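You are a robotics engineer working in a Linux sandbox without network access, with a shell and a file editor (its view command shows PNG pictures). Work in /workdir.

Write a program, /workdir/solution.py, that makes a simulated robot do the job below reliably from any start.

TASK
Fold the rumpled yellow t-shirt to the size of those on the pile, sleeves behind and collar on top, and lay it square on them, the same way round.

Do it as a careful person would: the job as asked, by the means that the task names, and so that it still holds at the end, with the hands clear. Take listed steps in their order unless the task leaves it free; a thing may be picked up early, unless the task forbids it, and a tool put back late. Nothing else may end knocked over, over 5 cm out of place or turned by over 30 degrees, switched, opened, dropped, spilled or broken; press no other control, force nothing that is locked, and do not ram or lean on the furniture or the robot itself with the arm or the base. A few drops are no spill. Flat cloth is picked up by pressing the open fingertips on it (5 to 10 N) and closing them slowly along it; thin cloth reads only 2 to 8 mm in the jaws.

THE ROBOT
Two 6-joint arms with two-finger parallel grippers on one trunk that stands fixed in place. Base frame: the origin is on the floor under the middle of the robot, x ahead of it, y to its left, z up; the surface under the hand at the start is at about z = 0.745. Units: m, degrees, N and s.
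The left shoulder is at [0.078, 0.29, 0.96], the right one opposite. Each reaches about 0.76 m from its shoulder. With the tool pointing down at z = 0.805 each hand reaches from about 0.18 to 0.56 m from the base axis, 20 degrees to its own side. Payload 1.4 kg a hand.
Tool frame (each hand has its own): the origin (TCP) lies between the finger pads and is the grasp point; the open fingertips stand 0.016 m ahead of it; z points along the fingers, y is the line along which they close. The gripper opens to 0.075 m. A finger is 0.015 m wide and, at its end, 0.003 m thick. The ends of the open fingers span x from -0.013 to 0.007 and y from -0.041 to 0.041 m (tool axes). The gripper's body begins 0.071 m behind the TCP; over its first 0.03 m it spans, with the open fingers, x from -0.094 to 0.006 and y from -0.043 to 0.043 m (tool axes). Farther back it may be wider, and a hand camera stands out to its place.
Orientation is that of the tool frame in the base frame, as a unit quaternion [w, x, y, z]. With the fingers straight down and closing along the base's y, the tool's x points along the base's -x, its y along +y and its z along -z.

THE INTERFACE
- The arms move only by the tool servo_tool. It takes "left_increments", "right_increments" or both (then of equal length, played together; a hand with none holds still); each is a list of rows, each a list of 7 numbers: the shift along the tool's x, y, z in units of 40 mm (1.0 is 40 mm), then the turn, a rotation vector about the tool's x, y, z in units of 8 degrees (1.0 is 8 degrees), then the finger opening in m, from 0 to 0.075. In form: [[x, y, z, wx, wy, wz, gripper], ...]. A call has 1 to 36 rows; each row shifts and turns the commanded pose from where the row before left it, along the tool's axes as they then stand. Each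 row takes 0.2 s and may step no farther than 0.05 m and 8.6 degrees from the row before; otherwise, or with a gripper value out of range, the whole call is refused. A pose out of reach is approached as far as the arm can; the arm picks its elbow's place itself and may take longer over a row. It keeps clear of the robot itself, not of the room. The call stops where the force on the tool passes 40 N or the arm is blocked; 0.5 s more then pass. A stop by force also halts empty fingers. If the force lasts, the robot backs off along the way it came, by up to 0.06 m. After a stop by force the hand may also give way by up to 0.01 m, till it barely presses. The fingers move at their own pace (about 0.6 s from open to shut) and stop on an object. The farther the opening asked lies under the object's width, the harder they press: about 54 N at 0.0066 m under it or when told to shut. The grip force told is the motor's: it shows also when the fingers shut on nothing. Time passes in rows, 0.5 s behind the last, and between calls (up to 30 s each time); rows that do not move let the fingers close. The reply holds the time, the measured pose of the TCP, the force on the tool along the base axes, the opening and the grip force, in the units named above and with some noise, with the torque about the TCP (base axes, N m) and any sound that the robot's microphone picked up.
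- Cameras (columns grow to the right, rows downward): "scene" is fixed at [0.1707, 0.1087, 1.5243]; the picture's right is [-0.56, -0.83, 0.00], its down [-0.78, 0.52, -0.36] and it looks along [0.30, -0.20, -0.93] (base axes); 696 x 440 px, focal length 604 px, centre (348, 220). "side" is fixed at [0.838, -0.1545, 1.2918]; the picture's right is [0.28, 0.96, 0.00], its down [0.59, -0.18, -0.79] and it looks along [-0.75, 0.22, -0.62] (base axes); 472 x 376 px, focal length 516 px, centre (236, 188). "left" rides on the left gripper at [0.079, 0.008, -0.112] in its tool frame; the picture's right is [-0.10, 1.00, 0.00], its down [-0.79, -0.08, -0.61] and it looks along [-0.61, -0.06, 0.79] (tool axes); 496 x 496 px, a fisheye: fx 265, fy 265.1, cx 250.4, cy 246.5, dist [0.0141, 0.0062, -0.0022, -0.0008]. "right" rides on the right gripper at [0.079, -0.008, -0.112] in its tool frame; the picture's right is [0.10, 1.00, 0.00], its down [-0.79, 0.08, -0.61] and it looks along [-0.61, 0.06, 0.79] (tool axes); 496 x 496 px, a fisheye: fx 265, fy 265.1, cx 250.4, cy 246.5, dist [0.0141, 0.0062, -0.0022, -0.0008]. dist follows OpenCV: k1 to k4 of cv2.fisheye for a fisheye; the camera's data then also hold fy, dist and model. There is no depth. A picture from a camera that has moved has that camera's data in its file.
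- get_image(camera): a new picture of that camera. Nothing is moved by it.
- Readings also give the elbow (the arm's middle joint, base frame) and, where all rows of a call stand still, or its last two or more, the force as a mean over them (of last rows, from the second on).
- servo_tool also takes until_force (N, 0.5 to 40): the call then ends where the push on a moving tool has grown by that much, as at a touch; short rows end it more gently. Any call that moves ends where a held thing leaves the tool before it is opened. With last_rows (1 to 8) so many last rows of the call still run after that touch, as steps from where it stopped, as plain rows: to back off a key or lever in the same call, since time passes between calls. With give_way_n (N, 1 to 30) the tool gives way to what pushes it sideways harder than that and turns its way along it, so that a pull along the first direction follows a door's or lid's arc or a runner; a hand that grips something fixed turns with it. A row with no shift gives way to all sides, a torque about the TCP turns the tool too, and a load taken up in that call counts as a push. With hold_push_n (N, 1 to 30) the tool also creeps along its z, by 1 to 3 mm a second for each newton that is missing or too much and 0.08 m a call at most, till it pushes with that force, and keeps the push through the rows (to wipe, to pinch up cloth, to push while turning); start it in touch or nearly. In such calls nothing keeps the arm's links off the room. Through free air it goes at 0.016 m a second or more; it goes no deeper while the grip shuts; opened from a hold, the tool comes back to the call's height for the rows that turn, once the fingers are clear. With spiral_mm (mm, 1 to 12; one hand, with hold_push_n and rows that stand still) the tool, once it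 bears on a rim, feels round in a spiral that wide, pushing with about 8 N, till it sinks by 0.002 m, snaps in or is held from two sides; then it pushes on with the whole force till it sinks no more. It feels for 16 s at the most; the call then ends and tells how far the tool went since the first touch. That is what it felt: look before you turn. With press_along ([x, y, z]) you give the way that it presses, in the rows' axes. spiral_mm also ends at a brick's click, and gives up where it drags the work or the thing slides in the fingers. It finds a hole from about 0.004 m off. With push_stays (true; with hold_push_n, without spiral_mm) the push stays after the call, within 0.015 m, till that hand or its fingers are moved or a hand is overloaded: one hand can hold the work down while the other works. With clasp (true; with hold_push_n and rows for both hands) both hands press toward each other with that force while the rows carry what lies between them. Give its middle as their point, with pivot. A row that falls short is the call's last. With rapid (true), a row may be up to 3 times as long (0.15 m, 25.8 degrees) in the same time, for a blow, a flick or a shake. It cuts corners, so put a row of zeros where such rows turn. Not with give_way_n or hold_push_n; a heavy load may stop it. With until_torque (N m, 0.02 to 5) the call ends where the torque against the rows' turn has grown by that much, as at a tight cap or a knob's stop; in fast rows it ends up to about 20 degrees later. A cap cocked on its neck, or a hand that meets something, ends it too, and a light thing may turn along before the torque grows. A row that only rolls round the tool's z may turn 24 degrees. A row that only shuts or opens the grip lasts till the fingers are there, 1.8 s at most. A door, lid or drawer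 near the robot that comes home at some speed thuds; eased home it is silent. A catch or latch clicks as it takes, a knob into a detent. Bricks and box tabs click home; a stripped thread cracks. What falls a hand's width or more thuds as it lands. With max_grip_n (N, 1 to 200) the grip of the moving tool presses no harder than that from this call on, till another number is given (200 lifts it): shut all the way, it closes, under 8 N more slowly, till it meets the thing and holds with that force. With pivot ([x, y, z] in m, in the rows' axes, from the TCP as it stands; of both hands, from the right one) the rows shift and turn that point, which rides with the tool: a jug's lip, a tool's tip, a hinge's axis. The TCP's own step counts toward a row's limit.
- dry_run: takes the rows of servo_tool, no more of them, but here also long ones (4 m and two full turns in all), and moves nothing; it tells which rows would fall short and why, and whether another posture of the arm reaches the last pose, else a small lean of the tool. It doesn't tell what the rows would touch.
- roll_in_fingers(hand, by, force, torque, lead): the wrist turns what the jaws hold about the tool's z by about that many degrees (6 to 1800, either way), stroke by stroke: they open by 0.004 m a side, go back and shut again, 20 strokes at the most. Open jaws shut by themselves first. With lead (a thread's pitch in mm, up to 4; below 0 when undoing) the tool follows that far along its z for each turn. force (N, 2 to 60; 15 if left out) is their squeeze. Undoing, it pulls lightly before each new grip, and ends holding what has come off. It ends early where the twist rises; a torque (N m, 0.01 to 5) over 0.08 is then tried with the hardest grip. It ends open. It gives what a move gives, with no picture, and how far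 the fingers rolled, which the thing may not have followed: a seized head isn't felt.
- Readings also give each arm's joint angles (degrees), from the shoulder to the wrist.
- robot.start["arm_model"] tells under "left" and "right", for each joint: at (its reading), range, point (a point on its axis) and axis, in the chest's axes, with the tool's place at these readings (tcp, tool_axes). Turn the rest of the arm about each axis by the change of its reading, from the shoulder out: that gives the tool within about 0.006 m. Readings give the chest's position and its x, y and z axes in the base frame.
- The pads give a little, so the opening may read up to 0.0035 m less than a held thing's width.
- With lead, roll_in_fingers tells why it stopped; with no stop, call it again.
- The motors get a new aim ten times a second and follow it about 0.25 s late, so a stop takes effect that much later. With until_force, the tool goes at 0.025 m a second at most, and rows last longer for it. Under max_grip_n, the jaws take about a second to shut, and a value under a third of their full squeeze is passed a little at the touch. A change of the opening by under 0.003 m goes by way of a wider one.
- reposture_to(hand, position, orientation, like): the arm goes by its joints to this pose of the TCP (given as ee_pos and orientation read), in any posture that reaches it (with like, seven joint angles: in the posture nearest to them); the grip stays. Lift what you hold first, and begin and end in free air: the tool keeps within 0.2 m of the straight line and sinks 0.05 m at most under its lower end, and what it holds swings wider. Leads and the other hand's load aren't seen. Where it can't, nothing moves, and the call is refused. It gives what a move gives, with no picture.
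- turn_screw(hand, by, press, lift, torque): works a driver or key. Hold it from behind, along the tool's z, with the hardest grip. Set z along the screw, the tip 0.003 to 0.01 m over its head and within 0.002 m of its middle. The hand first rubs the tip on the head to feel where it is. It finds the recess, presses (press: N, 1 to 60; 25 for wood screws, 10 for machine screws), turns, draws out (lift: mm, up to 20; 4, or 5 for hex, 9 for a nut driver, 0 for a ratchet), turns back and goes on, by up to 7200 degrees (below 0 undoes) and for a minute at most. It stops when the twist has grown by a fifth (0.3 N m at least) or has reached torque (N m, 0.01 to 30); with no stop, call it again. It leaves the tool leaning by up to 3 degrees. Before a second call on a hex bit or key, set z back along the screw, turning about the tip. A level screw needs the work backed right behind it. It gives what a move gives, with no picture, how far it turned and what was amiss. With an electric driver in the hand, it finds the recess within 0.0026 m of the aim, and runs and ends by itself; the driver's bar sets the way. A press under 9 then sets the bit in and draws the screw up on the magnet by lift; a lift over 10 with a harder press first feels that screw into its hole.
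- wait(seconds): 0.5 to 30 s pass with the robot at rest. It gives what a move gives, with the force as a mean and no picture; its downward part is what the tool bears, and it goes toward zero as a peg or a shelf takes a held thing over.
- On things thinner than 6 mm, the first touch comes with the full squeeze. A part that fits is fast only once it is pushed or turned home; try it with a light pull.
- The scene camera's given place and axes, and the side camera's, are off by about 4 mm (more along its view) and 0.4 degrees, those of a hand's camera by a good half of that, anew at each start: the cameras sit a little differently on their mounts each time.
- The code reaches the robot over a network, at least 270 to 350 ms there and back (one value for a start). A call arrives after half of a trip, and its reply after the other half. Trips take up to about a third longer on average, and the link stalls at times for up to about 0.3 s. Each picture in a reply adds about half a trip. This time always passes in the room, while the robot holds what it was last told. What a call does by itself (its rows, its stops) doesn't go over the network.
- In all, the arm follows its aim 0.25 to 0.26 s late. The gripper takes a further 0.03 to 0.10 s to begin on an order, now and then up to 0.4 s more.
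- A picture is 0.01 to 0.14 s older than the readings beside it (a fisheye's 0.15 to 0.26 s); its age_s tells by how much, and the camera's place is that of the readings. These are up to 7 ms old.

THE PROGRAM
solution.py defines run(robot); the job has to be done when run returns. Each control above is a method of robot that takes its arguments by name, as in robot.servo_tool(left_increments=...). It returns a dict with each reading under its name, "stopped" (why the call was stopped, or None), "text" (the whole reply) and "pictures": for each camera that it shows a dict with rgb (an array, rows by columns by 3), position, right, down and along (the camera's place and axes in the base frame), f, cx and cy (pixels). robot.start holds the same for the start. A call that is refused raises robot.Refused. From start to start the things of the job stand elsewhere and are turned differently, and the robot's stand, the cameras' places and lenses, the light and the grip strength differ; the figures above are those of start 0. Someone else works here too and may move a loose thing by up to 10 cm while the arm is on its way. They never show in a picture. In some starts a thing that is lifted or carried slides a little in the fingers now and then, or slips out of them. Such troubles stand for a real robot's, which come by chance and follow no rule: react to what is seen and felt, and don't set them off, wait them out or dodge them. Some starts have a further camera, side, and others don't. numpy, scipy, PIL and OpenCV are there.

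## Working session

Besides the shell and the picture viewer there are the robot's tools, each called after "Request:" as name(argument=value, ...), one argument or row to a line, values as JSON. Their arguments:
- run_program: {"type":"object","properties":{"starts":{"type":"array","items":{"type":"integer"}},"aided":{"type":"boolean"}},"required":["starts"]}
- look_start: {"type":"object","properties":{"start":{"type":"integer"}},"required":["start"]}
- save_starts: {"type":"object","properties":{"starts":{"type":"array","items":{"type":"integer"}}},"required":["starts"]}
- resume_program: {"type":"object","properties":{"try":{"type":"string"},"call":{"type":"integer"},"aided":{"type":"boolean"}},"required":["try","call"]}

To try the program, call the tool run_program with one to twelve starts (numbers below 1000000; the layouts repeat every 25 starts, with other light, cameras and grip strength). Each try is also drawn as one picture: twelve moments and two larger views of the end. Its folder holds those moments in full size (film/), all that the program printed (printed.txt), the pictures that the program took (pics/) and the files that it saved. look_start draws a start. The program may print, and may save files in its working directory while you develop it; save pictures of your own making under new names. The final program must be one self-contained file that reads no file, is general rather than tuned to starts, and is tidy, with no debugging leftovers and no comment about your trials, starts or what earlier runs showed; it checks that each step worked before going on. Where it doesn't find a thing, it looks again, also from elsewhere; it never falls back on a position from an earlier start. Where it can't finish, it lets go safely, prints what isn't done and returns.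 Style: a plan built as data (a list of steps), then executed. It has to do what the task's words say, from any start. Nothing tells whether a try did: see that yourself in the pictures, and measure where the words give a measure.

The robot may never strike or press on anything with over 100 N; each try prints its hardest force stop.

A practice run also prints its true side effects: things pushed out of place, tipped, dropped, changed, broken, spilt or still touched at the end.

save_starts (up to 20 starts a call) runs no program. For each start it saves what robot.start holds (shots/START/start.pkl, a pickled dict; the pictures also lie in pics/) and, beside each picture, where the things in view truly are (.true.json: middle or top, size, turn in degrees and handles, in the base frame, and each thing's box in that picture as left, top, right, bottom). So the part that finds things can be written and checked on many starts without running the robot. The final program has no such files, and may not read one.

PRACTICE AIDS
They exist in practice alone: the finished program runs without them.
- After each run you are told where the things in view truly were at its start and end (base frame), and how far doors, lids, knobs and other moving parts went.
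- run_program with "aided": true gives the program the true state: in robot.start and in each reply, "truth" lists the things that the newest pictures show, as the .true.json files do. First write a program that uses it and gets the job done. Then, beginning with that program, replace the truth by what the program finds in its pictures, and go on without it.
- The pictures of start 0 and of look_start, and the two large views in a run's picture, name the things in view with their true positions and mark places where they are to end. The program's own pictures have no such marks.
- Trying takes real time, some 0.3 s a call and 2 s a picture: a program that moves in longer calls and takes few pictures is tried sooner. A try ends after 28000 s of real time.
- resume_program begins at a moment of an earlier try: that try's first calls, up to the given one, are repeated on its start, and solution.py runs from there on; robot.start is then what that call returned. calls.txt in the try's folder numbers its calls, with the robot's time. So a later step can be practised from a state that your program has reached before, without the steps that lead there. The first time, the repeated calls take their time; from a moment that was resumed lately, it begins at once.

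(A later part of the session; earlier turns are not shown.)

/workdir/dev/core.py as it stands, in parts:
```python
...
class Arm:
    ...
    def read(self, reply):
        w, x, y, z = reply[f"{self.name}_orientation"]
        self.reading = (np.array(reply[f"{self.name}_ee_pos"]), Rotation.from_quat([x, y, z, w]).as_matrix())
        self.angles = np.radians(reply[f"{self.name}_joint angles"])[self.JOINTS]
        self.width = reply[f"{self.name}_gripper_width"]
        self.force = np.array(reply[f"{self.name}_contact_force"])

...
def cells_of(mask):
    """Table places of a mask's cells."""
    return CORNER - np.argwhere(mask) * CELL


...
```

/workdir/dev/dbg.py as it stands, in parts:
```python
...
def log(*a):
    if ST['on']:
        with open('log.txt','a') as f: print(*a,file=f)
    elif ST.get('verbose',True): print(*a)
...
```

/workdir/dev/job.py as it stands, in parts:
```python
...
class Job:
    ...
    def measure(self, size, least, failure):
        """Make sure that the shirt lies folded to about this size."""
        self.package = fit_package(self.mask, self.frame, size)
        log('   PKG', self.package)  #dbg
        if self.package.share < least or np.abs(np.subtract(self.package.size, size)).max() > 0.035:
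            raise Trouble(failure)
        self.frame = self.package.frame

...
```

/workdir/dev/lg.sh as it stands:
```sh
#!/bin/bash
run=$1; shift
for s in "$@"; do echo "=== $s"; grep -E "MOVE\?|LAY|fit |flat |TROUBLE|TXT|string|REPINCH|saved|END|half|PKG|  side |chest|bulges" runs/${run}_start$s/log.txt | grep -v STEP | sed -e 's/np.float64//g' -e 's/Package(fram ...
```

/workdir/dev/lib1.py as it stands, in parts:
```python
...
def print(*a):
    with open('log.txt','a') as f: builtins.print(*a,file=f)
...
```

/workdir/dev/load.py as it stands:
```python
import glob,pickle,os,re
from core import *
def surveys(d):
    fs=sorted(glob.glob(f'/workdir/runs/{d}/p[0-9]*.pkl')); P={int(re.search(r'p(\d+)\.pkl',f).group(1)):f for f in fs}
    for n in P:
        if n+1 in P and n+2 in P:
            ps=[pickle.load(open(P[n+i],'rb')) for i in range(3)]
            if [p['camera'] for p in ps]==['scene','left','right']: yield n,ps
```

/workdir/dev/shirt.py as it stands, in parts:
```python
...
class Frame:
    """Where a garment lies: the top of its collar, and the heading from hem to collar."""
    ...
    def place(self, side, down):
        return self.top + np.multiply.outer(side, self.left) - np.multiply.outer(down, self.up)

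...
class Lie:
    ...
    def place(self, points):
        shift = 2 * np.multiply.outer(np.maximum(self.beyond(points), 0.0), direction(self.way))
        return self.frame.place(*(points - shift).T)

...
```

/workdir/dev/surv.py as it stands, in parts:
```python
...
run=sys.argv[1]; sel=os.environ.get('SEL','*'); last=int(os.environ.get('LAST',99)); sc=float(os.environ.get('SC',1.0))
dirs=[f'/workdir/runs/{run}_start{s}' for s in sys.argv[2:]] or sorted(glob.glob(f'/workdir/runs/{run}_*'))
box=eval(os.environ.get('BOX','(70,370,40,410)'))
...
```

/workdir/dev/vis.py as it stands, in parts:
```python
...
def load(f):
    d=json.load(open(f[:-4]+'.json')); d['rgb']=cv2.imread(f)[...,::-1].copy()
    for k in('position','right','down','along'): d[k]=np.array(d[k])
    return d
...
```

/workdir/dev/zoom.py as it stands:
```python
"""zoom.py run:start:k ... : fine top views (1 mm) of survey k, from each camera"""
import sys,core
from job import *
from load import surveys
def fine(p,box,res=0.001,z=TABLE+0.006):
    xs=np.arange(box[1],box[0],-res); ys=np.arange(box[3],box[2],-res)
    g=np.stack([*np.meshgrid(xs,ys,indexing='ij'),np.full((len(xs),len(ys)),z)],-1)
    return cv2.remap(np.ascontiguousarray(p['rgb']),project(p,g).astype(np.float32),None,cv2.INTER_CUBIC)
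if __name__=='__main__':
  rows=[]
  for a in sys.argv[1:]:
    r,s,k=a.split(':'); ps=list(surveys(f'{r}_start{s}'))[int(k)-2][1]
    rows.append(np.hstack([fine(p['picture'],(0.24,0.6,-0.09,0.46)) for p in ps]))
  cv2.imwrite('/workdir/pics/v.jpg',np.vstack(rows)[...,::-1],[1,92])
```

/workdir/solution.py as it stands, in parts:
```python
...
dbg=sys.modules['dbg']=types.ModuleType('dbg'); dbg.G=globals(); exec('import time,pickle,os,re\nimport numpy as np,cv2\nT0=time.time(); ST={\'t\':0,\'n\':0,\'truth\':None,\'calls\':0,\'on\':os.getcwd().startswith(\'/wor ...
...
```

View /workdir/pics/v1.jpg

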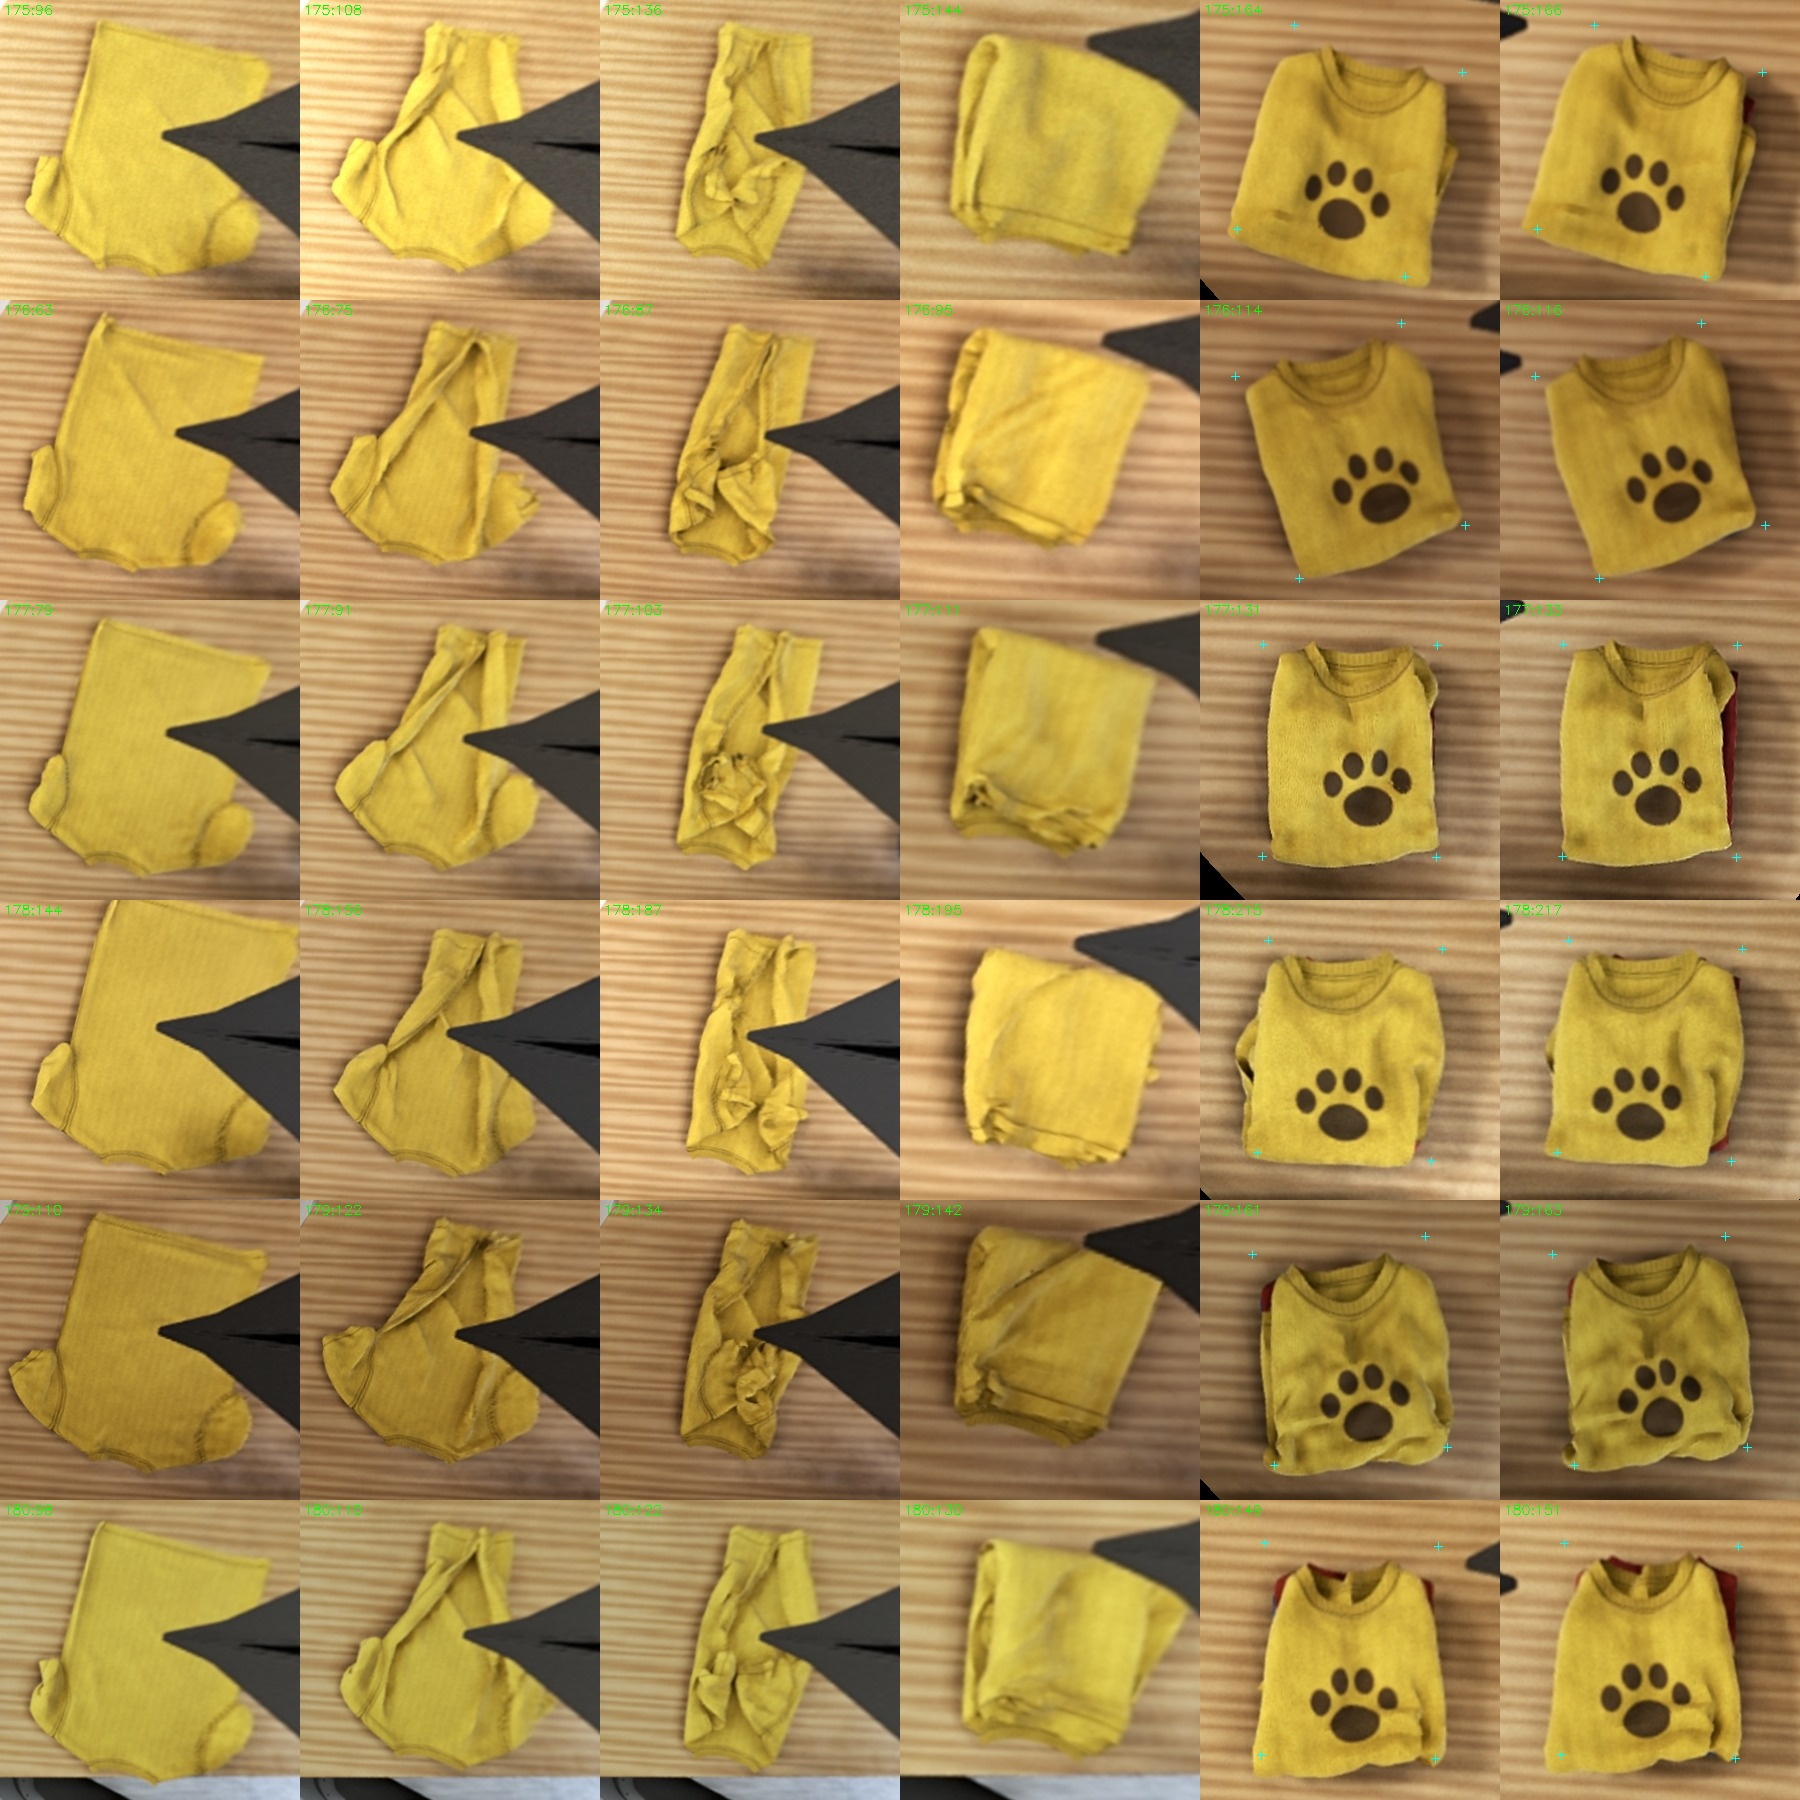

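View /workdir/pics/v2.jpg

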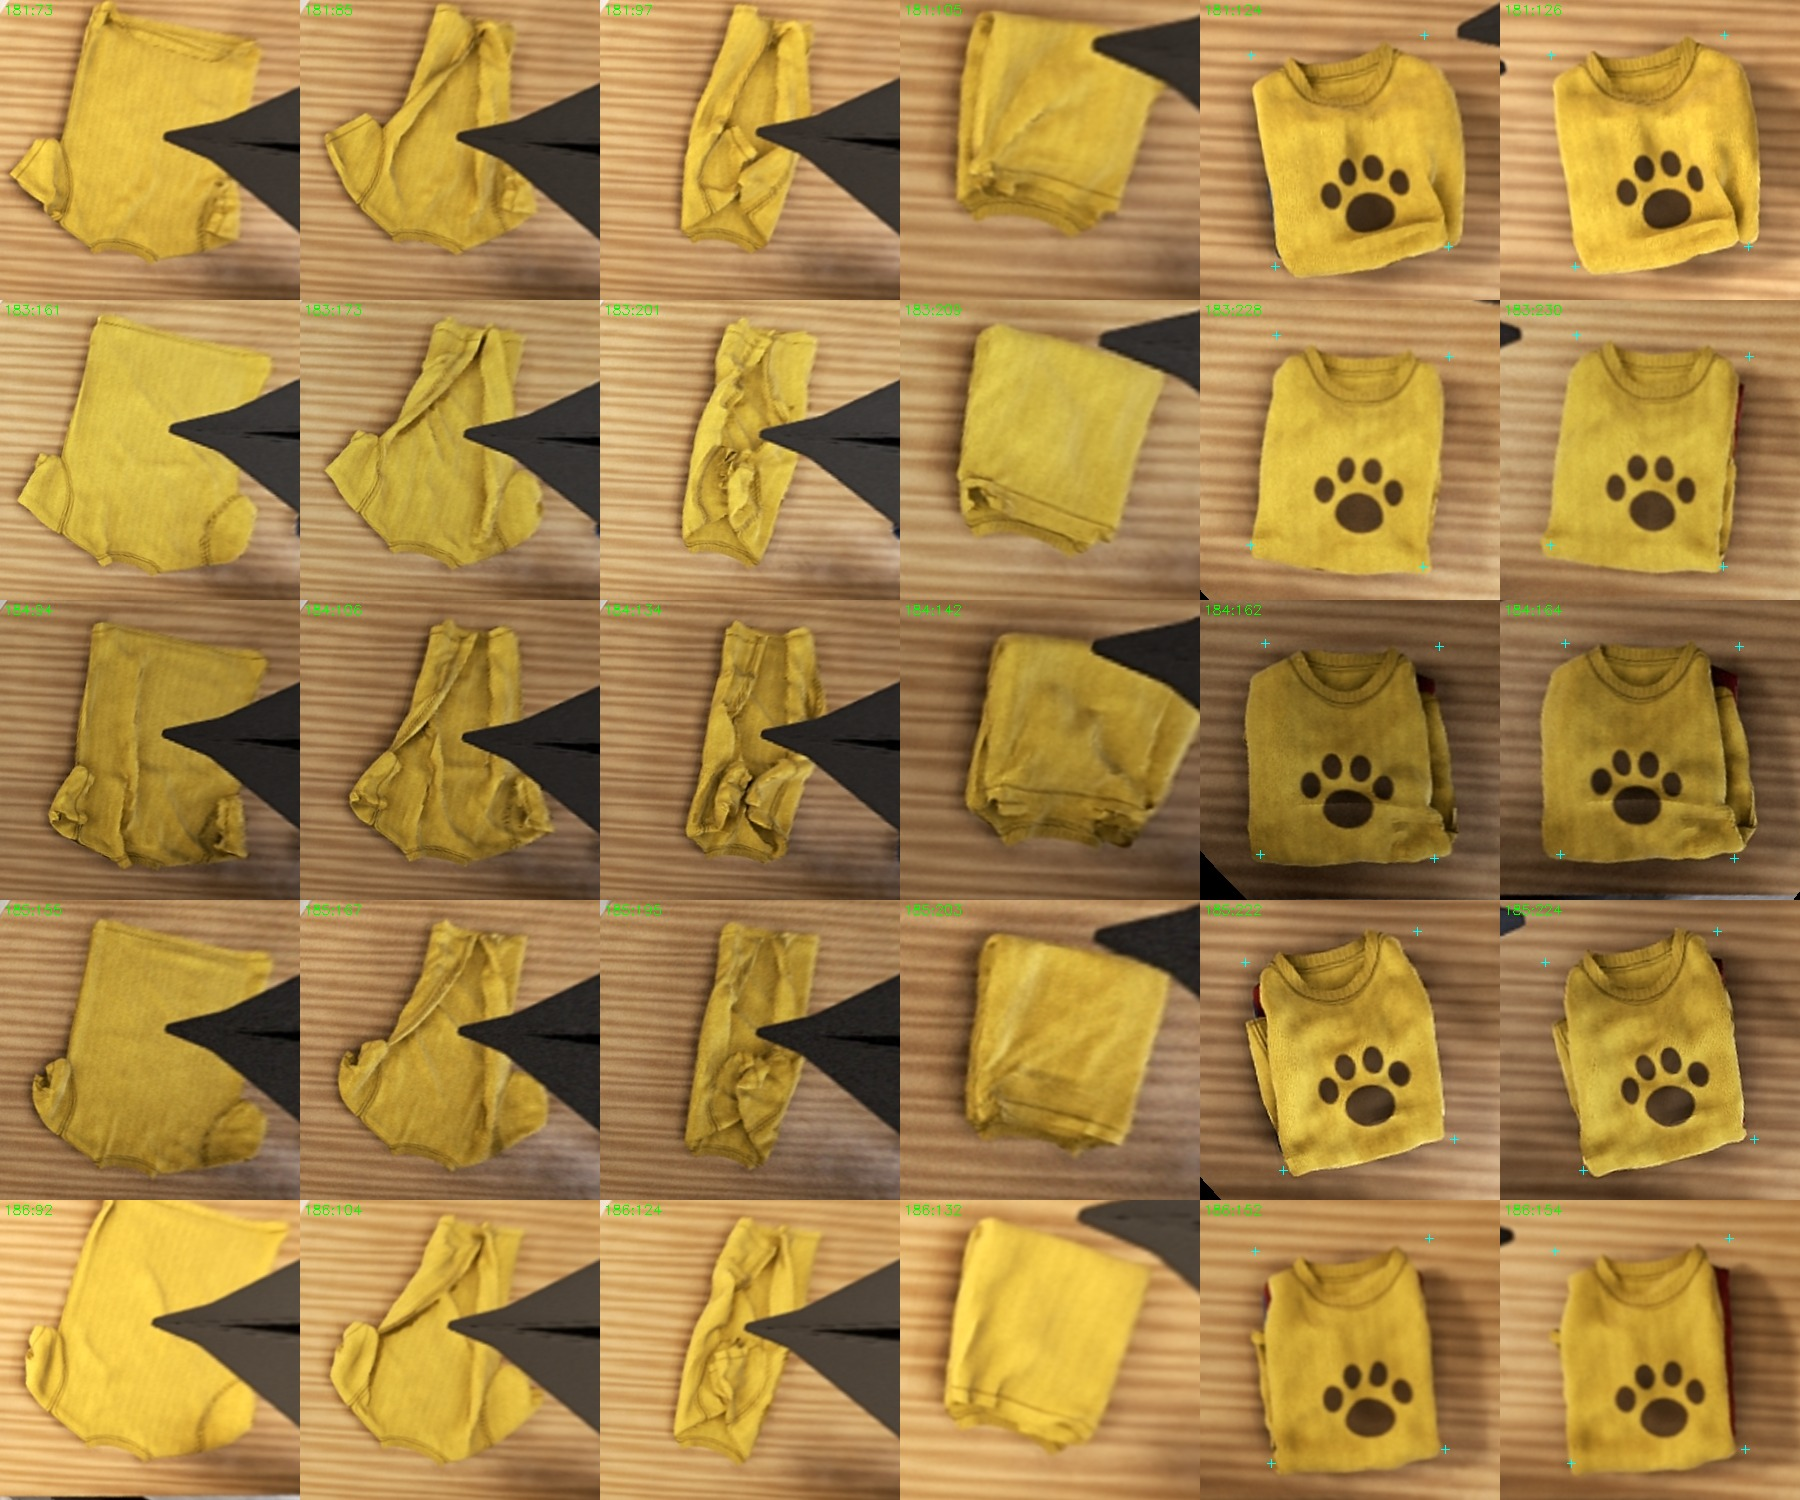

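```bash
cd /workdir; W=120 dev/lg.sh 032 182 179 183 185 | cut -c1-330; for s in 179 183 185; do echo == $s; grep -B3 -A4 -m1 "TXT.*out of reach" runs/032_start$s/log.txt | cut -c1-250; done
```

```text
=== 182
[1]
[2] MOVE? string {left: [0.47, 0.08]}
[3] string 0.203 MOVE? string {left: [0.474, 0.244]}
[4] string 0.307 MOVE? string {left: [0.368, 0.174]}
[5] string 0.24 MOVE? string {left: [0.54, 0.208]}
[6] string 0.284 MOVE? string {left: [0.554, 0.366]}
[7] string 0.253 MOVE? string {left: [0.362, 0.188]}
[8] string 0.231 MOVE? string {left: [0.41, 0.216]}
[9] string 0.215 MOVE? string {left: [0.39, 0.192]}
[10] string 0.216 MOVE? string {left: [0.472, 0.248]}
[11] string 0.223 MOVE? string {left: [0.502, 0.312]}
[12] string 0.178 MOVE? string {left: [0.422, 0.206]}
[13] string 0.194 MOVE? string {left: [0.454, 0.24]}
[14] string 0.222 MOVE? string {left: [0.472, 0.35]}
[15] string 0.16 MOVE? string {left: [0.342, 0.27]}
[16] string 0.242 MOVE? string {left: [0.392, 0.236]}
[17] string 0.18 MOVE? string {left: [0.366, 0.184]}
[18] string 0.236 MOVE? string {left: [0.312, 0.234]}
[19] string 0.282 MOVE? string {left: [0.468, 0.232]}
[20] 
=== 179
[1]
[2] MOVE? string {left: [0.484, 0.126]}
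[3] string 0.376 MOVE? string {left: [0.384, 0.092]}
[4] fit 0.81 0.075 42 57 0.03 {} 0 string 0.447 MOVE? ends {left: [0.316, 0.434], right: [0.552, 0.054]} LAY ends 0.42
[5] fit 0.88 0.081 -38 132 0.05 {(hem, 1): [0.252, 0.393], (cuff, 1): [0.487, 0.277]} 0 MOVE? side {left: [0.252, 0.393], right: [0.487, 0.277]} MOVE? apex {left: [0.262, 0.394], right: [0.494, 0.27]} MOVE? apex {left: [0.494, 0.27], right: [0.248, -0.068]} LAY apex 0.412
[6] flat 0.764 0.635 0.953 0.112 ([0.180, 0.146]), head=(-179.321)) 13 fit 0.9 0.112 180 271 0.1 {(hem, 1): [0.601, 0.004], (hem, -1): [0.597, 0.307], (cuff, 1): [0.28, -0.075], (cuff, -1) MOVE? aside {left: [0.279, 0.38], right: [0.28, -0.075]} LAY aside 0.307 TXT [left hand out of reach, approached as far as the arm can: row 2
[7] MOVE? string {left: [0.226, 0.084]}
[8] string 0.443 MOVE? ends {left: [0.308, 0.41], right: [0.47, -0.002]} LAY ends 0.49
[9] fit 0.95 0.098 -176 268 0.05 {(hem, 1): [0.567, 0.02], (hem, -1): [0.546, 0.326], (cuff, 1): [0.297, -0.081], (cuff, MOVE? away {left: [0.546, 0.326], right: [0.566, 0.019]} LAY away 0.308
[10] flat 0.939 0.992 0.954 0.144 ([0.230, 0.151]), head=(165.940)) 0 side left 0.38 0.16 side right 0.38 0.162
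[11] side left 0.145 0.217 side right 0.145 0.164
[12] chest 0.776 bulges {} bulges {} PKG ([0.253, 0.158]), head=(164.986)), size=((0.171), (0.417)), share=(0.939), jut=(0.012)) half 0.057
[13] PKG ([0.254 , 0.155]), head=(167.769)), size=((0.174), (0.214)), share=(0.931), jut=(0.015))
[14] [15] END ([ 0.452, -0.279]), head=(4.453)), size=((0.192), (0.219)), share=(0.937), jut=(0.009)) off 0.014 print 23 red 0 Fra
[16] END ([ 0.454, -0.277]), head=(5.504)), size=((0.192), (0.222)), share=(0.937), jut=(0.011)) off 0.01 print 22 red 0 Fram 
=== 183
[1]
[2] MOVE? string {left: [0.486, 0.076]}
[3] string 0.448 MOVE? ends {left: [0.316, 0.424], right: [0.44, -0.006]} LAY ends 0.416
[4] MOVE? apex {left: [0.444, 0.092], right: [0.282, -0.12]} LAY apex 0.417
[5] flat 0.77 0.764 0.881 0.115 ([0.308, 0.393 ]), head=(107.376)) 0 fit 0.96 0.115 107 345 0.08 {(hem, 1): [0.283, -0.065], (hem, -1): [0.576, 0.029], (cuff, -1): [0.57, 0.358]} 0 MOVE? away {left: [0.576, 0.029], right: [0.282, -0.064]} LAY away 0.307
[6] flat 0.902 0.983 0.933 0.136 ([0.224, 0.130]), head=(171.842)) 27 MOVE? aside {left: [0.338, 0.306], right: [0.283, -0.065]} LAY aside 0.307 TXT [left hand out of reach, approached as far as the arm can: row 21 (row 21: the arm would meet the other arm; shor TROUBLE a pose was out of reach TXT [right hand out of reach, appro
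[7] MOVE? string {left: [0.262, 0.048]}
[8] string 0.373 MOVE? string {left: [0.568, 0.15]}
[9] string 0.419 MOVE? ends {left: [0.288, 0.432], right: [0.566, 0.118]} LAY ends 0.383
[10] MOVE? apex {left: [0.256, 0.35], right: [0.454, -0.038]} LAY apex 0.444
[11] fit 0.89 0.1 -37 126 0.08 {(hem, 1): [0.28, 0.364], (cuff, 1): [0.57, 0.291], (cuff, -1): [0.261, -0.105]} 0 MOVE? aside {left: [0.57, 0.291], right: [0.261, -0.105]} LAY aside 0.307
[12] MOVE? cuffs {left: [0.26, 0.038], right: [0.58, 0.035]} LAY cuffs 0.453
[13] flat 0.85 0.814 0.97 0.124 ([0.171, 0.144]), head=(-174.294)) 0 fit 0.91 0.124 -174 258 0.14 {(hem, 1): [0.608, 0.037], (hem, -1): [0.569, 0.339], (cuff, 1): [0.301, -0.084], (cuff, MOVE? away {left: [0.569, 0.339], right: [0.608, 0.038]} LAY away 0.302
[14] flat 0.918 0.99 0.945 0.142 ([0.226, 0.144 ]), head=(165.908)) 0 side left 0.38 0.159 side right 0.38 0.158
[15] side left 0.145 0.209 side right 0.145 0.169
[16] chest 0.792 bulges {left: 0.282} side left 0.283 0.111
[17] bulges {left: 0.322} side left 0.323 0.105
[18] PKG ([0.243, 0.153]), head=(166.533)), size=((0.174), (0.424)), share=(0.941), jut=(0.009)) half 0.060
[19] PKG ([0.246, 0.152]), head=(166.082)), size=((0.187), (0.222)), share=(0.956), jut=(0.007))
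[20] [21] END ([ 0.485, -0.278]), head=(-4.955)), size=((0.186), (0.237)), share=(0.952), jut=(0.004)) off 0.016 print 25 red 0 Fr
[22] END ([ 0.491, -0.279]), head=(-4.910)), size=((0.187), (0.241)), share=(0.951), jut=(0.005)) off 0.014 print 23 red 0 Fr 
=== 185
[1]
[2] MOVE? string {left: [0.316, 0.206]}
[3] string 0.282 MOVE? string {left: [0.452, 0.228]}
[4] string 0.469 MOVE? ends {left: [0.294, 0.428], right: [0.514, 0.014]} LAY ends 0.482
[5] fit 0.84 0.084 -29 123 0.05 {} 21 MOVE? apex {left: [0.282, 0.398], right: [0.532, 0.1]} LAY apex 0.35
[6] fit 0.82 0.084 -90 180 0.03 {} 0 MOVE? apex {left: [0.26, 0.368], right: [0.54, 0.008]} TXT [stopped in row 16 (left hand): the held thing left the tool; the commanded pose is now the measured one] REPINCH [left, right] LAY apex 0.45
[7] fit 0.85 0.08 -30 123 0.03 {} 0 MOVE? apex {left: [0.246, 0.382], right: [0.484, 0.172]} LAY apex 0.312
[8] fit 0.85 0.1 -60 20 0.09 {} 0 MOVE? string {left: [0.612, 0.08]}
[9] string 0.46 MOVE? ends {left: [0.284, 0.418], right: [0.504, 0.014]} LAY ends 0.473
[10] flat 0.769 0.685 0.954 0.113 ([0.167, 0.141]), head=(-176.877)) 15 fit 0.89 0.113 -178 277 0.11 {(hem, 1): [0.602, 0.01], (hem, -1): [0.578, 0.313], (cuff, 1): [0.294, -0.093], (cuff, MOVE? aside {left: [0.298, 0.389], right: [0.294, -0.093]} LAY aside 0.307 TXT [left hand out of reach, approached as far as the arm can: row
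[11] MOVE? string {left: [0.246, 0.044]}
[12] string 0.413 MOVE? ends {left: [0.308, 0.44], right: [0.554, 0.108]} LAY ends 0.419
[13] fit 0.94 0.097 171 279 0.05 {(hem, 1): [0.529, -0.08], (hem, -1): [0.57, 0.232], (cuff, 1): [0.291, -0.106], (cuff, - MOVE? away {left: [0.57, 0.232], right: [0.529, -0.08]} LAY away 0.306
[14] flat 0.926 0.989 0.94 0.144 ([0.219, 0.139]), head=(166.773)) 0 side left 0.38 0.161 side right 0.38 0.16
[15] side left 0.145 0.198 side right 0.145 0.174
[16] chest 0.816 bulges {left: 0.311} side left 0.312 0.106
[17] bulges {left: 0.354} side left 0.354 0.107
[18] PKG ([0.237 , 0.144]), head=(168.438)), size=((0.173), (0.426)), share=(0.957), jut=(0.007)) half 0.062
[19] PKG ([0.242, 0.139]), head=(169.762)), size=((0.179), (0.221)), share=(0.957), jut=(0.005))
[20] [21] END ([ 0.470, -0.251]), head=(11.574)), size=((0.184), (0.235)), share=(0.933), jut=(0.005)) off 0.008 print 26 red 0 Fr
[22] END ([ 0.472, -0.249]), head=(11.643)), size=((0.180), (0.239)), share=(0.928), jut=(0.008)) off 0.009 print 24 red 0 Fr 
== 179
   axes right [0.272 0.018] wanted [90.] got 88 10
#66 [1718s cpu27.1 t=181.2] n=13 | l [0.605, 0.32, 1.193] e[-5, -1, -6] F[-4, 0, -4] w3.2 | r [0.346, 0.161, 1.194] e[1, -4, -5] F[-1, -5, -3] w3.8
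#67 [1817s cpu27.4 t=186.7] n=21 | l [0.58, 0.008, 0.841] e[4, 1, -5] F[7, -4, 0] w34.7 | r [0.259, 0.002, 0.824] e[1, -1, -24] F[0, 0, -2] w35.0
   TXT ['left hand out of reach, approached as far as the arm can: row 21 (row 21: the arm would meet the other arm; short by 0.011 m and 0.0 degrees)', 'right hand out of reach, approached as far as the arm can: row 21 (row 21: the arm would meet th
TROUBLE a pose was out of reach
#68 [1821s cpu27.5 t=188.4] n=6 | l [0.575, 0.011, 0.868] e[-4, 2, -93] F[-7, 3, -2] w44.8 | r [0.259, 0.003, 0.839] e[0, 0, -105] F[0, -1, -2] w44.8
   TXT ['right hand out of reach, approached as far as the arm can: row 4 (row 4: the arm would meet the other arm; short by 0.026 m and 0.0 degrees)']
#69 reposture left [-1. -0. -2.]
== 183
   axes right [0.272 0.018] wanted [90.] got 88 10
#74 [1803s cpu27.2 t=177.0] n=13 | l [0.605, 0.32, 1.192] e[-5, -2, -7] F[-6, 0, -3] w4.6 | r [0.345, 0.162, 1.196] e[0, -4, -3] F[0, -4, -3] w4.1
#75 [1950s cpu27.5 t=182.3] n=21 | l [0.579, 0.01, 0.84] e[4, 3, -6] F[-5, 2, -1] w35.4 | r [0.259, 0.001, 0.842] e[0, -2, -5] F[0, 1, -3] w35.1
   TXT ['left hand out of reach, approached as far as the arm can: row 21 (row 21: the arm would meet the other arm; short by 0.012 m and 0.0 degrees)']
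TROUBLE a pose was out of reach
#76 [1968s cpu27.6 t=183.6] n=6 | l [0.577, 0.011, 0.84] e[-2, 1, -120] F[-5, 4, -1] w41.5 | r [0.26, 0.002, 0.845] e[1, 1, -118] F[1, 3, -1] w42.0
   TXT ['right hand out of reach, approached as far as the arm can: row 2 (row 2: the arm would meet the other arm; short by 0.003 m and 0.0 degrees)']
#77 [1970s cpu27.6 t=185.7] n=6 | l [0.576, 0.008, 0.965] e[-1, -3, 5] F[-8, 4, -2] w45.5
== 185
   axes right [0.272 0.018] wanted [90.] got 88 10
#112 [3431s cpu36.9 t=302.1] n=14 | l [0.605, 0.322, 1.193] e[-5, 0, -6] F[-5, 0, -3] w4.2 | r [0.345, 0.16, 1.194] e[0, -6, -6] F[-1, -5, -3] w3.9
#113 [3497s cpu37.0 t=307.2] n=21 | l [0.577, 0.009, 0.85] e[2, 2, 4] F[-11, 7, 0] w35.1 | r [0.258, 0.001, 0.842] e[-1, -3, -6] F[-1, -2, -3] w35.1
   TXT ['left hand out of reach, approached as far as the arm can: row 21 (row 21: the arm would meet the other arm; short by 0.003 m and 0.0 degrees)']
TROUBLE a pose was out of reach
#114 [3499s cpu37.1 t=309.1] n=6 | l [0.574, 0.009, 0.873] e[-3, 0, -97] F[-4, 3, -3] w45.0 | r [0.258, 0.0, 0.856] e[0, 0, -106] F[0, -1, -1] w45.0
   TXT ['right hand out of reach, approached as far as the arm can: row 4 (row 4: the arm would meet the other arm; short by 0.027 m and 0.0 degrees)']
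#115 reposture left [-1.  1. -0.]
```

```bash
cd /workdir; for s in 175 176 177 178 179 180 181 183 184 185 186; do echo == $s $(grep PKG runs/032_start$s/log.txt | sed -e 's/np.float64//g' -e 's/.*size=//' -e 's/\(\.[0-9][0-9][0-9]\)[0-9]*/\1/g'); sed -n '/STEP turn the shirt/,/STEP check/p' runs/032_start$s/log.txt | grep "^#.* n=" | sed -e 's/\[[0-9]*s cpu[^]]*\]//' | cut -c1-170 | sed -n '2,5p'; done
```

```text
== 175 ((0.189), (0.428)), share=(0.918), jut=(0.012)) ((0.206), (0.214)), share=(0.944), jut=(0.007))
#152  n=14 | l [0.451, 0.183, 0.769] e[12, 1, 20] F[3, 0, 8] w7.7 | r [0.414, 0.033, 0.776] e[13, 14, 28] F[1, -1, 10] w8.4
#153  n=10 | l [0.336, 0.208, 1.071] e[-3, 4, -3] F[-1, 2, -4] w7.2 | r [0.306, 0.046, 1.065] e[1, 0, -7] F[-2, -4, -5] w7.4
#154  n=17 | l [0.504, -0.219, 1.032] e[-8, 4, 3] F[-6, 5, -2] w7.2 | r [0.47, -0.38, 1.035] e[-2, 3, -1] F[-5, 4, -4] w7.4
#155  n=15 | l [0.308, -0.167, 0.825] e[5, 1, 4] F[5, -6, 0] w7.2 | r [0.269, -0.327, 0.826] e[10, -4, 4] F[1, 0, 4] w7.4
== 176 ((0.182), (0.420)), share=(0.929), jut=(0.012)) ((0.197), (0.214)), share=(0.951), jut=(0.003))
#103  n=15 | l [0.453, 0.194, 0.766] e[7, -2, 17] F[0, 0, 8] w7.2 | r [0.421, 0.051, 0.772] e[12, 10, 24] F[4, 2, 6] w7.0
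#104  n=10 | l [0.345, 0.219, 1.071] e[0, -1, -3] F[-1, 1, -3] w6.7 | r [0.312, 0.071, 1.069] e[0, 1, -4] F[-1, -2, -3] w6.7
#105  n=16 | l [0.505, -0.153, 1.038] e[1, -2, 7] F[-2, 3, -2] w6.5 | r [0.551, -0.299, 1.041] e[3, 4, 5] F[-6, 3, -4] w6.7
#106  n=15 | l [0.298, -0.227, 0.834] e[5, -4, 14] F[-2, 7, 2] w6.5 | r [0.341, -0.369, 0.825] e[4, 1, 4] F[1, 1, 3] w6.7
== 177 ((0.168), (0.424)), share=(0.917), jut=(0.016)) ((0.177), (0.219)), share=(0.943), jut=(0.009))
#119  n=15 | l [0.454, 0.179, 0.768] e[10, -2, 18] F[0, 2, 8] w7.2 | r [0.423, 0.058, 0.771] e[13, 12, 23] F[1, 0, 7] w7.3
#120  n=10 | l [0.341, 0.205, 1.065] e[-1, -1, -9] F[-2, 1, -5] w7.0 | r [0.315, 0.079, 1.069] e[2, 2, -4] F[-4, -5, -4] w7.1
#121  n=16 | l [0.471, -0.196, 1.034] e[-2, 1, 4] F[-3, 2, -1] w7.0 | r [0.47, -0.331, 1.038] e[-3, 2, 2] F[-3, 2, -2] w7.0
#122  n=15 | l [0.257, -0.203, 0.831] e[6, -2, 10] F[2, -4, 1] w7.0 | r [0.259, -0.333, 0.824] e[9, 0, 3] F[0, 0, 4] w7.1
== 178 ((0.175), (0.421)), share=(0.957), jut=(0.005)) ((0.198), (0.211)), share=(0.934), jut=(0.007))
#203  n=15 | l [0.44, 0.184, 0.77] e[12, -2, 21] F[2, 0, 10] w7.0 | r [0.407, 0.042, 0.775] e[13, 13, 27] F[0, -1, 10] w7.4
#204  n=10 | l [0.318, 0.205, 1.072] e[-2, 3, -2] F[-1, 2, -4] w6.6 | r [0.294, 0.051, 1.064] e[-2, -1, -9] F[0, -1, -2] w7.0
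#205  n=17 | l [0.492, -0.202, 1.001] e[-4, 0, -28] F[2, -5, -2] w6.6 | r [0.487, -0.354, 1.037] e[-3, 5, 1] F[-5, 2, -3] w6.9
#206  n=15 | l [0.295, -0.2, 0.836] e[17, -5, 15] F[1, 3, 3] w6.6 | r [0.279, -0.345, 0.825] e[8, 3, 4] F[2, 2, 2] w6.7
== 179 ((0.171), (0.417)), share=(0.939), jut=(0.012)) ((0.174), (0.214)), share=(0.931), jut=(0.015))
#150  n=15 | l [0.455, 0.176, 0.768] e[9, -4, 19] F[4, 0, 9] w6.6 | r [0.435, 0.058, 0.772] e[15, 12, 24] F[3, 0, 7] w7.3
#151  n=10 | l [0.341, 0.197, 1.069] e[-3, -1, -5] F[-3, 2, -5] w6.6 | r [0.32, 0.074, 1.071] e[-2, 1, -2] F[-4, -5, -5] w7.3
#152  n=16 | l [0.476, -0.192, 1.036] e[-1, 1, 6] F[0, 0, 2] w6.3 | r [0.487, -0.322, 1.036] e[-3, 2, 0] F[-3, 2, 0] w7.0
#153  n=15 | l [0.262, -0.224, 0.829] e[5, -3, 8] F[2, -1, 2] w6.3 | r [0.274, -0.348, 0.825] e[4, -1, 3] F[0, 2, 2] w7.0
== 180 ((0.177), (0.423)), share=(0.909), jut=(0.013)) ((0.189), (0.216)), share=(0.918), jut=(0.015))
#138  n=15 | l [0.443, 0.166, 0.766] e[9, -5, 17] F[2, 0, 7] w6.6 | r [0.419, 0.034, 0.769] e[13, 12, 21] F[0, 0, 8] w5.5
#139  n=10 | l [0.331, 0.189, 1.072] e[-2, 1, -2] F[-3, 2, -4] w6.2 | r [0.309, 0.048, 1.066] e[0, -1, -7] F[-2, -2, -4] w5.1
#140  n=17 | l [0.565, -0.202, 1.028] e[-5, 1, -1] F[1, -3, 0] w5.9 | r [0.578, -0.349, 1.031] e[9, 1, -4] F[-3, 3, -3] w5.1
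#141  n=15 | l [0.359, -0.204, 0.834] e[8, -1, 14] F[4, -5, 1] w5.9 | r [0.355, -0.347, 0.826] e[6, -2, 4] F[0, 1, 2] w4.7
== 181 ((0.176), (0.423)), share=(0.917), jut=(0.011)) ((0.181), (0.225)), share=(0.930), jut=(0.015))
#113  n=15 | l [0.476, 0.178, 0.77] e[11, -1, 22] F[1, 0, 9] w7.1 | r [0.46, 0.052, 0.773] e[17, 14, 26] F[4, 2, 7] w7.1
#114  n=10 | l [0.362, 0.193, 1.065] e[-2, -1, -8] F[-2, 1, -4] w6.9 | r [0.343, 0.061, 1.077] e[-2, 0, 4] F[-5, -6, -6] w7.0
#115  n=16 | l [0.528, -0.202, 1.028] e[-4, -2, -1] F[1, -3, 0] w6.7 | r [0.542, -0.334, 1.041] e[-4, 5, 6] F[-7, 2, -4] w7.0
#116  n=15 | l [0.315, -0.232, 0.832] e[8, -2, 13] F[-1, 2, 1] w6.7 | r [0.33, -0.364, 0.826] e[7, 0, 5] F[0, 0, 3] w7.0
== 183 ((0.174), (0.424)), share=(0.941), jut=(0.009)) ((0.187), (0.222)), share=(0.956), jut=(0.007))
#217  n=15 | l [0.456, 0.174, 0.769] e[9, -2, 20] F[3, 1, 8] w8.4 | r [0.425, 0.042, 0.77] e[12, 11, 23] F[2, 0, 8] w6.7
#218  n=10 | l [0.344, 0.197, 1.072] e[-2, -2, -2] F[-1, 0, -3] w8.1 | r [0.318, 0.06, 1.071] e[2, 0, -2] F[1, 3, 0] w6.7
#219  n=17 | l [0.508, -0.212, 1.03] e[-6, -4, 1] F[-4, 2, -2] w7.8 | r [0.497, -0.354, 1.037] e[-3, 0, 1] F[-5, 2, -3] w6.7
#220  n=15 | l [0.299, -0.19, 0.831] e[6, -4, 11] F[1, -2, 0] w7.8 | r [0.285, -0.331, 0.826] e[9, -4, 4] F[0, 1, 3] w6.7
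== 184 ((0.186), (0.415)), share=(0.935), jut=(0.012)) ((0.213), (0.212)), share=(0.906), jut=(0.013))
#150  n=14 | l [0.453, 0.164, 0.77] e[9, -2, 21] F[2, 1, 10] w7.0 | r [0.414, 0.003, 0.766] e[11, 7, 18] F[-3, -4, 6] w5.5
#151  n=10 | l [0.337, 0.189, 1.067] e[-3, 3, -7] F[0, 1, -4] w6.7 | r [0.31, 0.016, 1.071] e[0, 0, -2] F[-1, -4, -4] w5.2
#152  n=15 | l [0.466, -0.178, 1.036] e[-3, 1, 5] F[-1, 1, 1] w6.7 | r [0.46, -0.353, 1.035] e[-6, 2, -1] F[-4, 1, -1] w5.2
#153  n=15 | l [0.257, -0.181, 0.831] e[7, -2, 10] F[0, 3, 2] w6.7 | r [0.25, -0.35, 0.823] e[4, 0, 1] F[-1, 3, 1] w5.2
== 185 ((0.173), (0.426)), share=(0.957), jut=(0.007)) ((0.179), (0.221)), share=(0.957), jut=(0.005))
#211  n=15 | l [0.45, 0.167, 0.77] e[9, -5, 21] F[1, 0, 9] w6.5 | r [0.432, 0.046, 0.773] e[15, 13, 25] F[4, 0, 7] w7.0
#212  n=10 | l [0.335, 0.185, 1.072] e[-3, -1, -2] F[-1, 1, -2] w6.2 | r [0.319, 0.058, 1.073] e[0, 0, 0] F[-5, -7, -7] w6.8
#213  n=16 | l [0.473, -0.178, 1.035] e[-4, 0, 4] F[-9, 6, -3] w6.2 | r [0.493, -0.307, 1.038] e[-5, 2, 2] F[-2, 2, -1] w6.5
#214  n=15 | l [0.258, -0.227, 0.834] e[4, -5, 14] F[2, -2, 2] w6.2 | r [0.283, -0.349, 0.825] e[6, 0, 3] F[4, 1, 1] w6.2
== 186 ((0.167), (0.422)), share=(0.928), jut=(0.011)) ((0.173), (0.219)), share=(0.935), jut=(0.011))
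#140  n=15 | l [0.464, 0.18, 0.77] e[11, -2, 21] F[3, 0, 8] w7.4 | r [0.426, 0.062, 0.772] e[10, 9, 24] F[0, -2, 8] w8.7
#141  n=10 | l [0.349, 0.208, 1.069] e[0, 0, -5] F[-2, 2, -2] w7.1 | r [0.322, 0.081, 1.072] e[1, 1, 0] F[-5, -7, -7] w8.5
#142  n=17 | l [0.49, -0.198, 1.035] e[-3, -2, 5] F[3, -3, 2] w6.9 | r [0.504, -0.332, 1.038] e[1, 0, 1] F[-5, 2, -4] w8.5
#143  n=15 | l [0.279, -0.221, 0.831] e[9, -3, 11] F[0, 3, 3] w7.1 | r [0.288, -0.351, 0.824] e[8, -2, 3] F[0, 1, 4] w8.5
```

```bash
cd /workdir/dev; cat > prof.py <<'E'
"""prof.py run start...: half widths of the strip and of the package, about the flat shirt's middle line; pictures from the right camera"""
import sys,pickle,re
from job import *
from zoom import fine
import dbg; dbg.ST['verbose']=False
run=sys.argv[1]; tiles=[]
for s in sys.argv[2:]:
    d=f'/workdir/runs/{run}_start{s}'; L=open(d+'/log.txt').read()
    i=L.rfind('STEP fold the hem up'); 
    if i<0: continue
    a=int(re.findall(r'STATE (\d+)',L[:i])[-1]); b=int(re.findall(r'STATE (\d+)',L[i:])[0])
    c=int(re.findall(r'STATE (\d+)',L[L.rfind('STEP fold the sleeves'):])[0])
    ld=lambda k:pickle.load(open(f'{d}/j{k:03d}.pkl','rb'))
    f=Frame(*ld(c)[0]['frame']); out=s
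    for k,downs in ((a,(0.08,0.14,0.19,0.24,0.29,0.34,0.39)),(b,(0.07,0.12,0.17,0.2))):
        st,tr,_=ld(k); side,down=f.measure(cells_of(st['mask']))
        g=lambda sg:' '.join(f"{1000*(sg*side[abs(down-x)<0.006]).max():3.0f}" if (abs(down-x)<0.006).any() else '  -' for x in downs)
        out+=f" | L {g(-1)} R {g(1)}"
        cen=f.place(0,0.21 if k==a else 0.11); half=0.24 if k==a else 0.16; N=330
        im=cv2.resize(fine(st['pics'][2][0],(cen[0]-half,cen[0]+half,cen[1]-half,cen[1]+half),2*half/N,0.757 if k==a else 0.765),(N,N)); cv2.putText(im,s,(3,14),0,0.45,(0,255,0),1); tiles.append(im)
    print(out,'| neck',np.round(f.measure(np.array(tr['neck'][:2])),3) if tr else '')
tiles+=[np.zeros_like(tiles[0])]*(-len(tiles)%6)
cv2.imwrite('/workdir/pics/v.jpg',np.vstack([np.hstack(tiles[i:i+6]) for i in range(0,len(tiles),6)])[...,::-1],[1,92])
E
python3 prof.py 031 150 151 152 153 154 155 156 157 158 159 160; python3 prof.py 032 175 176 177 178 179 180 181 183 184 185 186; cp ../pics/v.jpg ../pics/v1.jpg; cd ..; SEL='*survey' SC=0.5 COLS=7 python3 dev/surv.py 032 182
```

```text
150 | L  89  94  99 102 112 115 115 R  72  78  79  76  70  67  75 | L 107 115 115 112 R  84  84  81  79 | neck [0.002 0.037]
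151 | L  80  85  88  94  97  93  92 R  86  98  96  94  90  85  79 | L  78  88  99 101 R 104  98 100  96 | neck [-0.012  0.025]
152 | L  92  90  97 102 102  97  89 R  92  94  91  87  86  80  66 | L  93  96 107 104 R  87  94  98  99 | neck [-0.006  0.026]
153 | L  72  79  84  91  97  96  95 R  80  89  92  91  89  72  65 | L  80  93 106 105 R  99  90  94  93 | neck [0.004 0.032]
154 | L 102 109 110 105  99 104 103 R  59  73  80  87  86  85  80 | L 110 114 116 117 R  85  87  87  88 | neck [0.003 0.031]
155 | L  77  85  92  98 103 100  99 R  90  94  93  98  99  85  75 | L  85  95 101 102 R 124 122 118 121 | neck [-0.008  0.032]
156 | L 102 110 116 113 107 107 102 R  60  71  75  75  74  73  70 | L 103 112 112 113 R  78  75  81  83 | neck [-0.009  0.017]
157 | L  91  94  93  93  97  99  93 R 100 103 103  99  92  83  76 | L  86  96 103 100 R 102 104 105 103 | neck [0.006 0.038]
158 | L  93  97  98 101 107 106 102 R  77  86  91  92  88  84  78 | L  98 107 111 113 R  96  92  91  90 | neck [0.003 0.022]
159 | L  77  80  87  93 102  99  92 R  74  67  74  81  80  79  78 | L 100 100 104 106 R  82  69  72  73 | neck [-0.008  0.035]
160 | L  81  92 100 104 100 103 103 R  97  95  87  82  81  78  75 | L  96 104 109 110 R 100 101  96  91 | neck [-0.001  0.028]
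175 | L 105 114 114 112 107 111 107 R  82  92  96  93  88  77  65 | L 102 111 115 118 R  94  96  98 100 | neck [0.009 0.031]
176 | L  96 103 106 100  98  94  87 R  85  88  88  91  92  86  80 | L 102 104 110 111 R  89  96  91  92 | neck [0.001 0.03 ]
177 | L  91 100 108 109 101  93  86 R  67  70  77  82  82  77  72 | L  98 102 109 111 R  78  75  76  77 | neck [0.001 0.022]
178 | L  91  99 102 104 103 103 101 R  83  85  78  75  73  73  70 | L 108 115 121 122 R  88  88  85  76 | neck [-0.002  0.022]
179 | L  89  97 102 103 105  90  85 R  73  74  79  79  83  81  77 | L  93  99 106 113 R  76  74  76  83 | neck [-0.015  0.034]
180 | L  91  96 101 106 103  94  92 R  86  93  96  90  83  71  64 | L  83  92 102 109 R  85  95 100 100 | neck [0.012 0.029]
181 | L  94 102 107 104  99  90  84 R  79  83  85  86  89  72  68 | L  91  98 106 106 R  81  83  86  91 | neck [-0.004  0.023]
183 | L  95 101 106 107 102 102 103 R  67  74  78  79  77  72  69 | L 102 107 109 112 R  80  81  81  82 | neck [0.002 0.021]
184 | L  98  96  96 102 100  97 103 R  85  92  93  94  88  87  69 | L  95 100 107 111 R 100 116 124 120 | neck [0.01  0.019]
185 | L  94  98 104 106 107 104 106 R  72  74  73  74  72  69  67 | L  93  99 105 110 R  81  79  77  75 | neck [-0.004  0.028]
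186 | L  81  91  92  99  96 100  89 R  72  74  77  79  80  80  77 | L  86  96 102 101 R  82  80  78  80 | neck [0.004 0.024]
```

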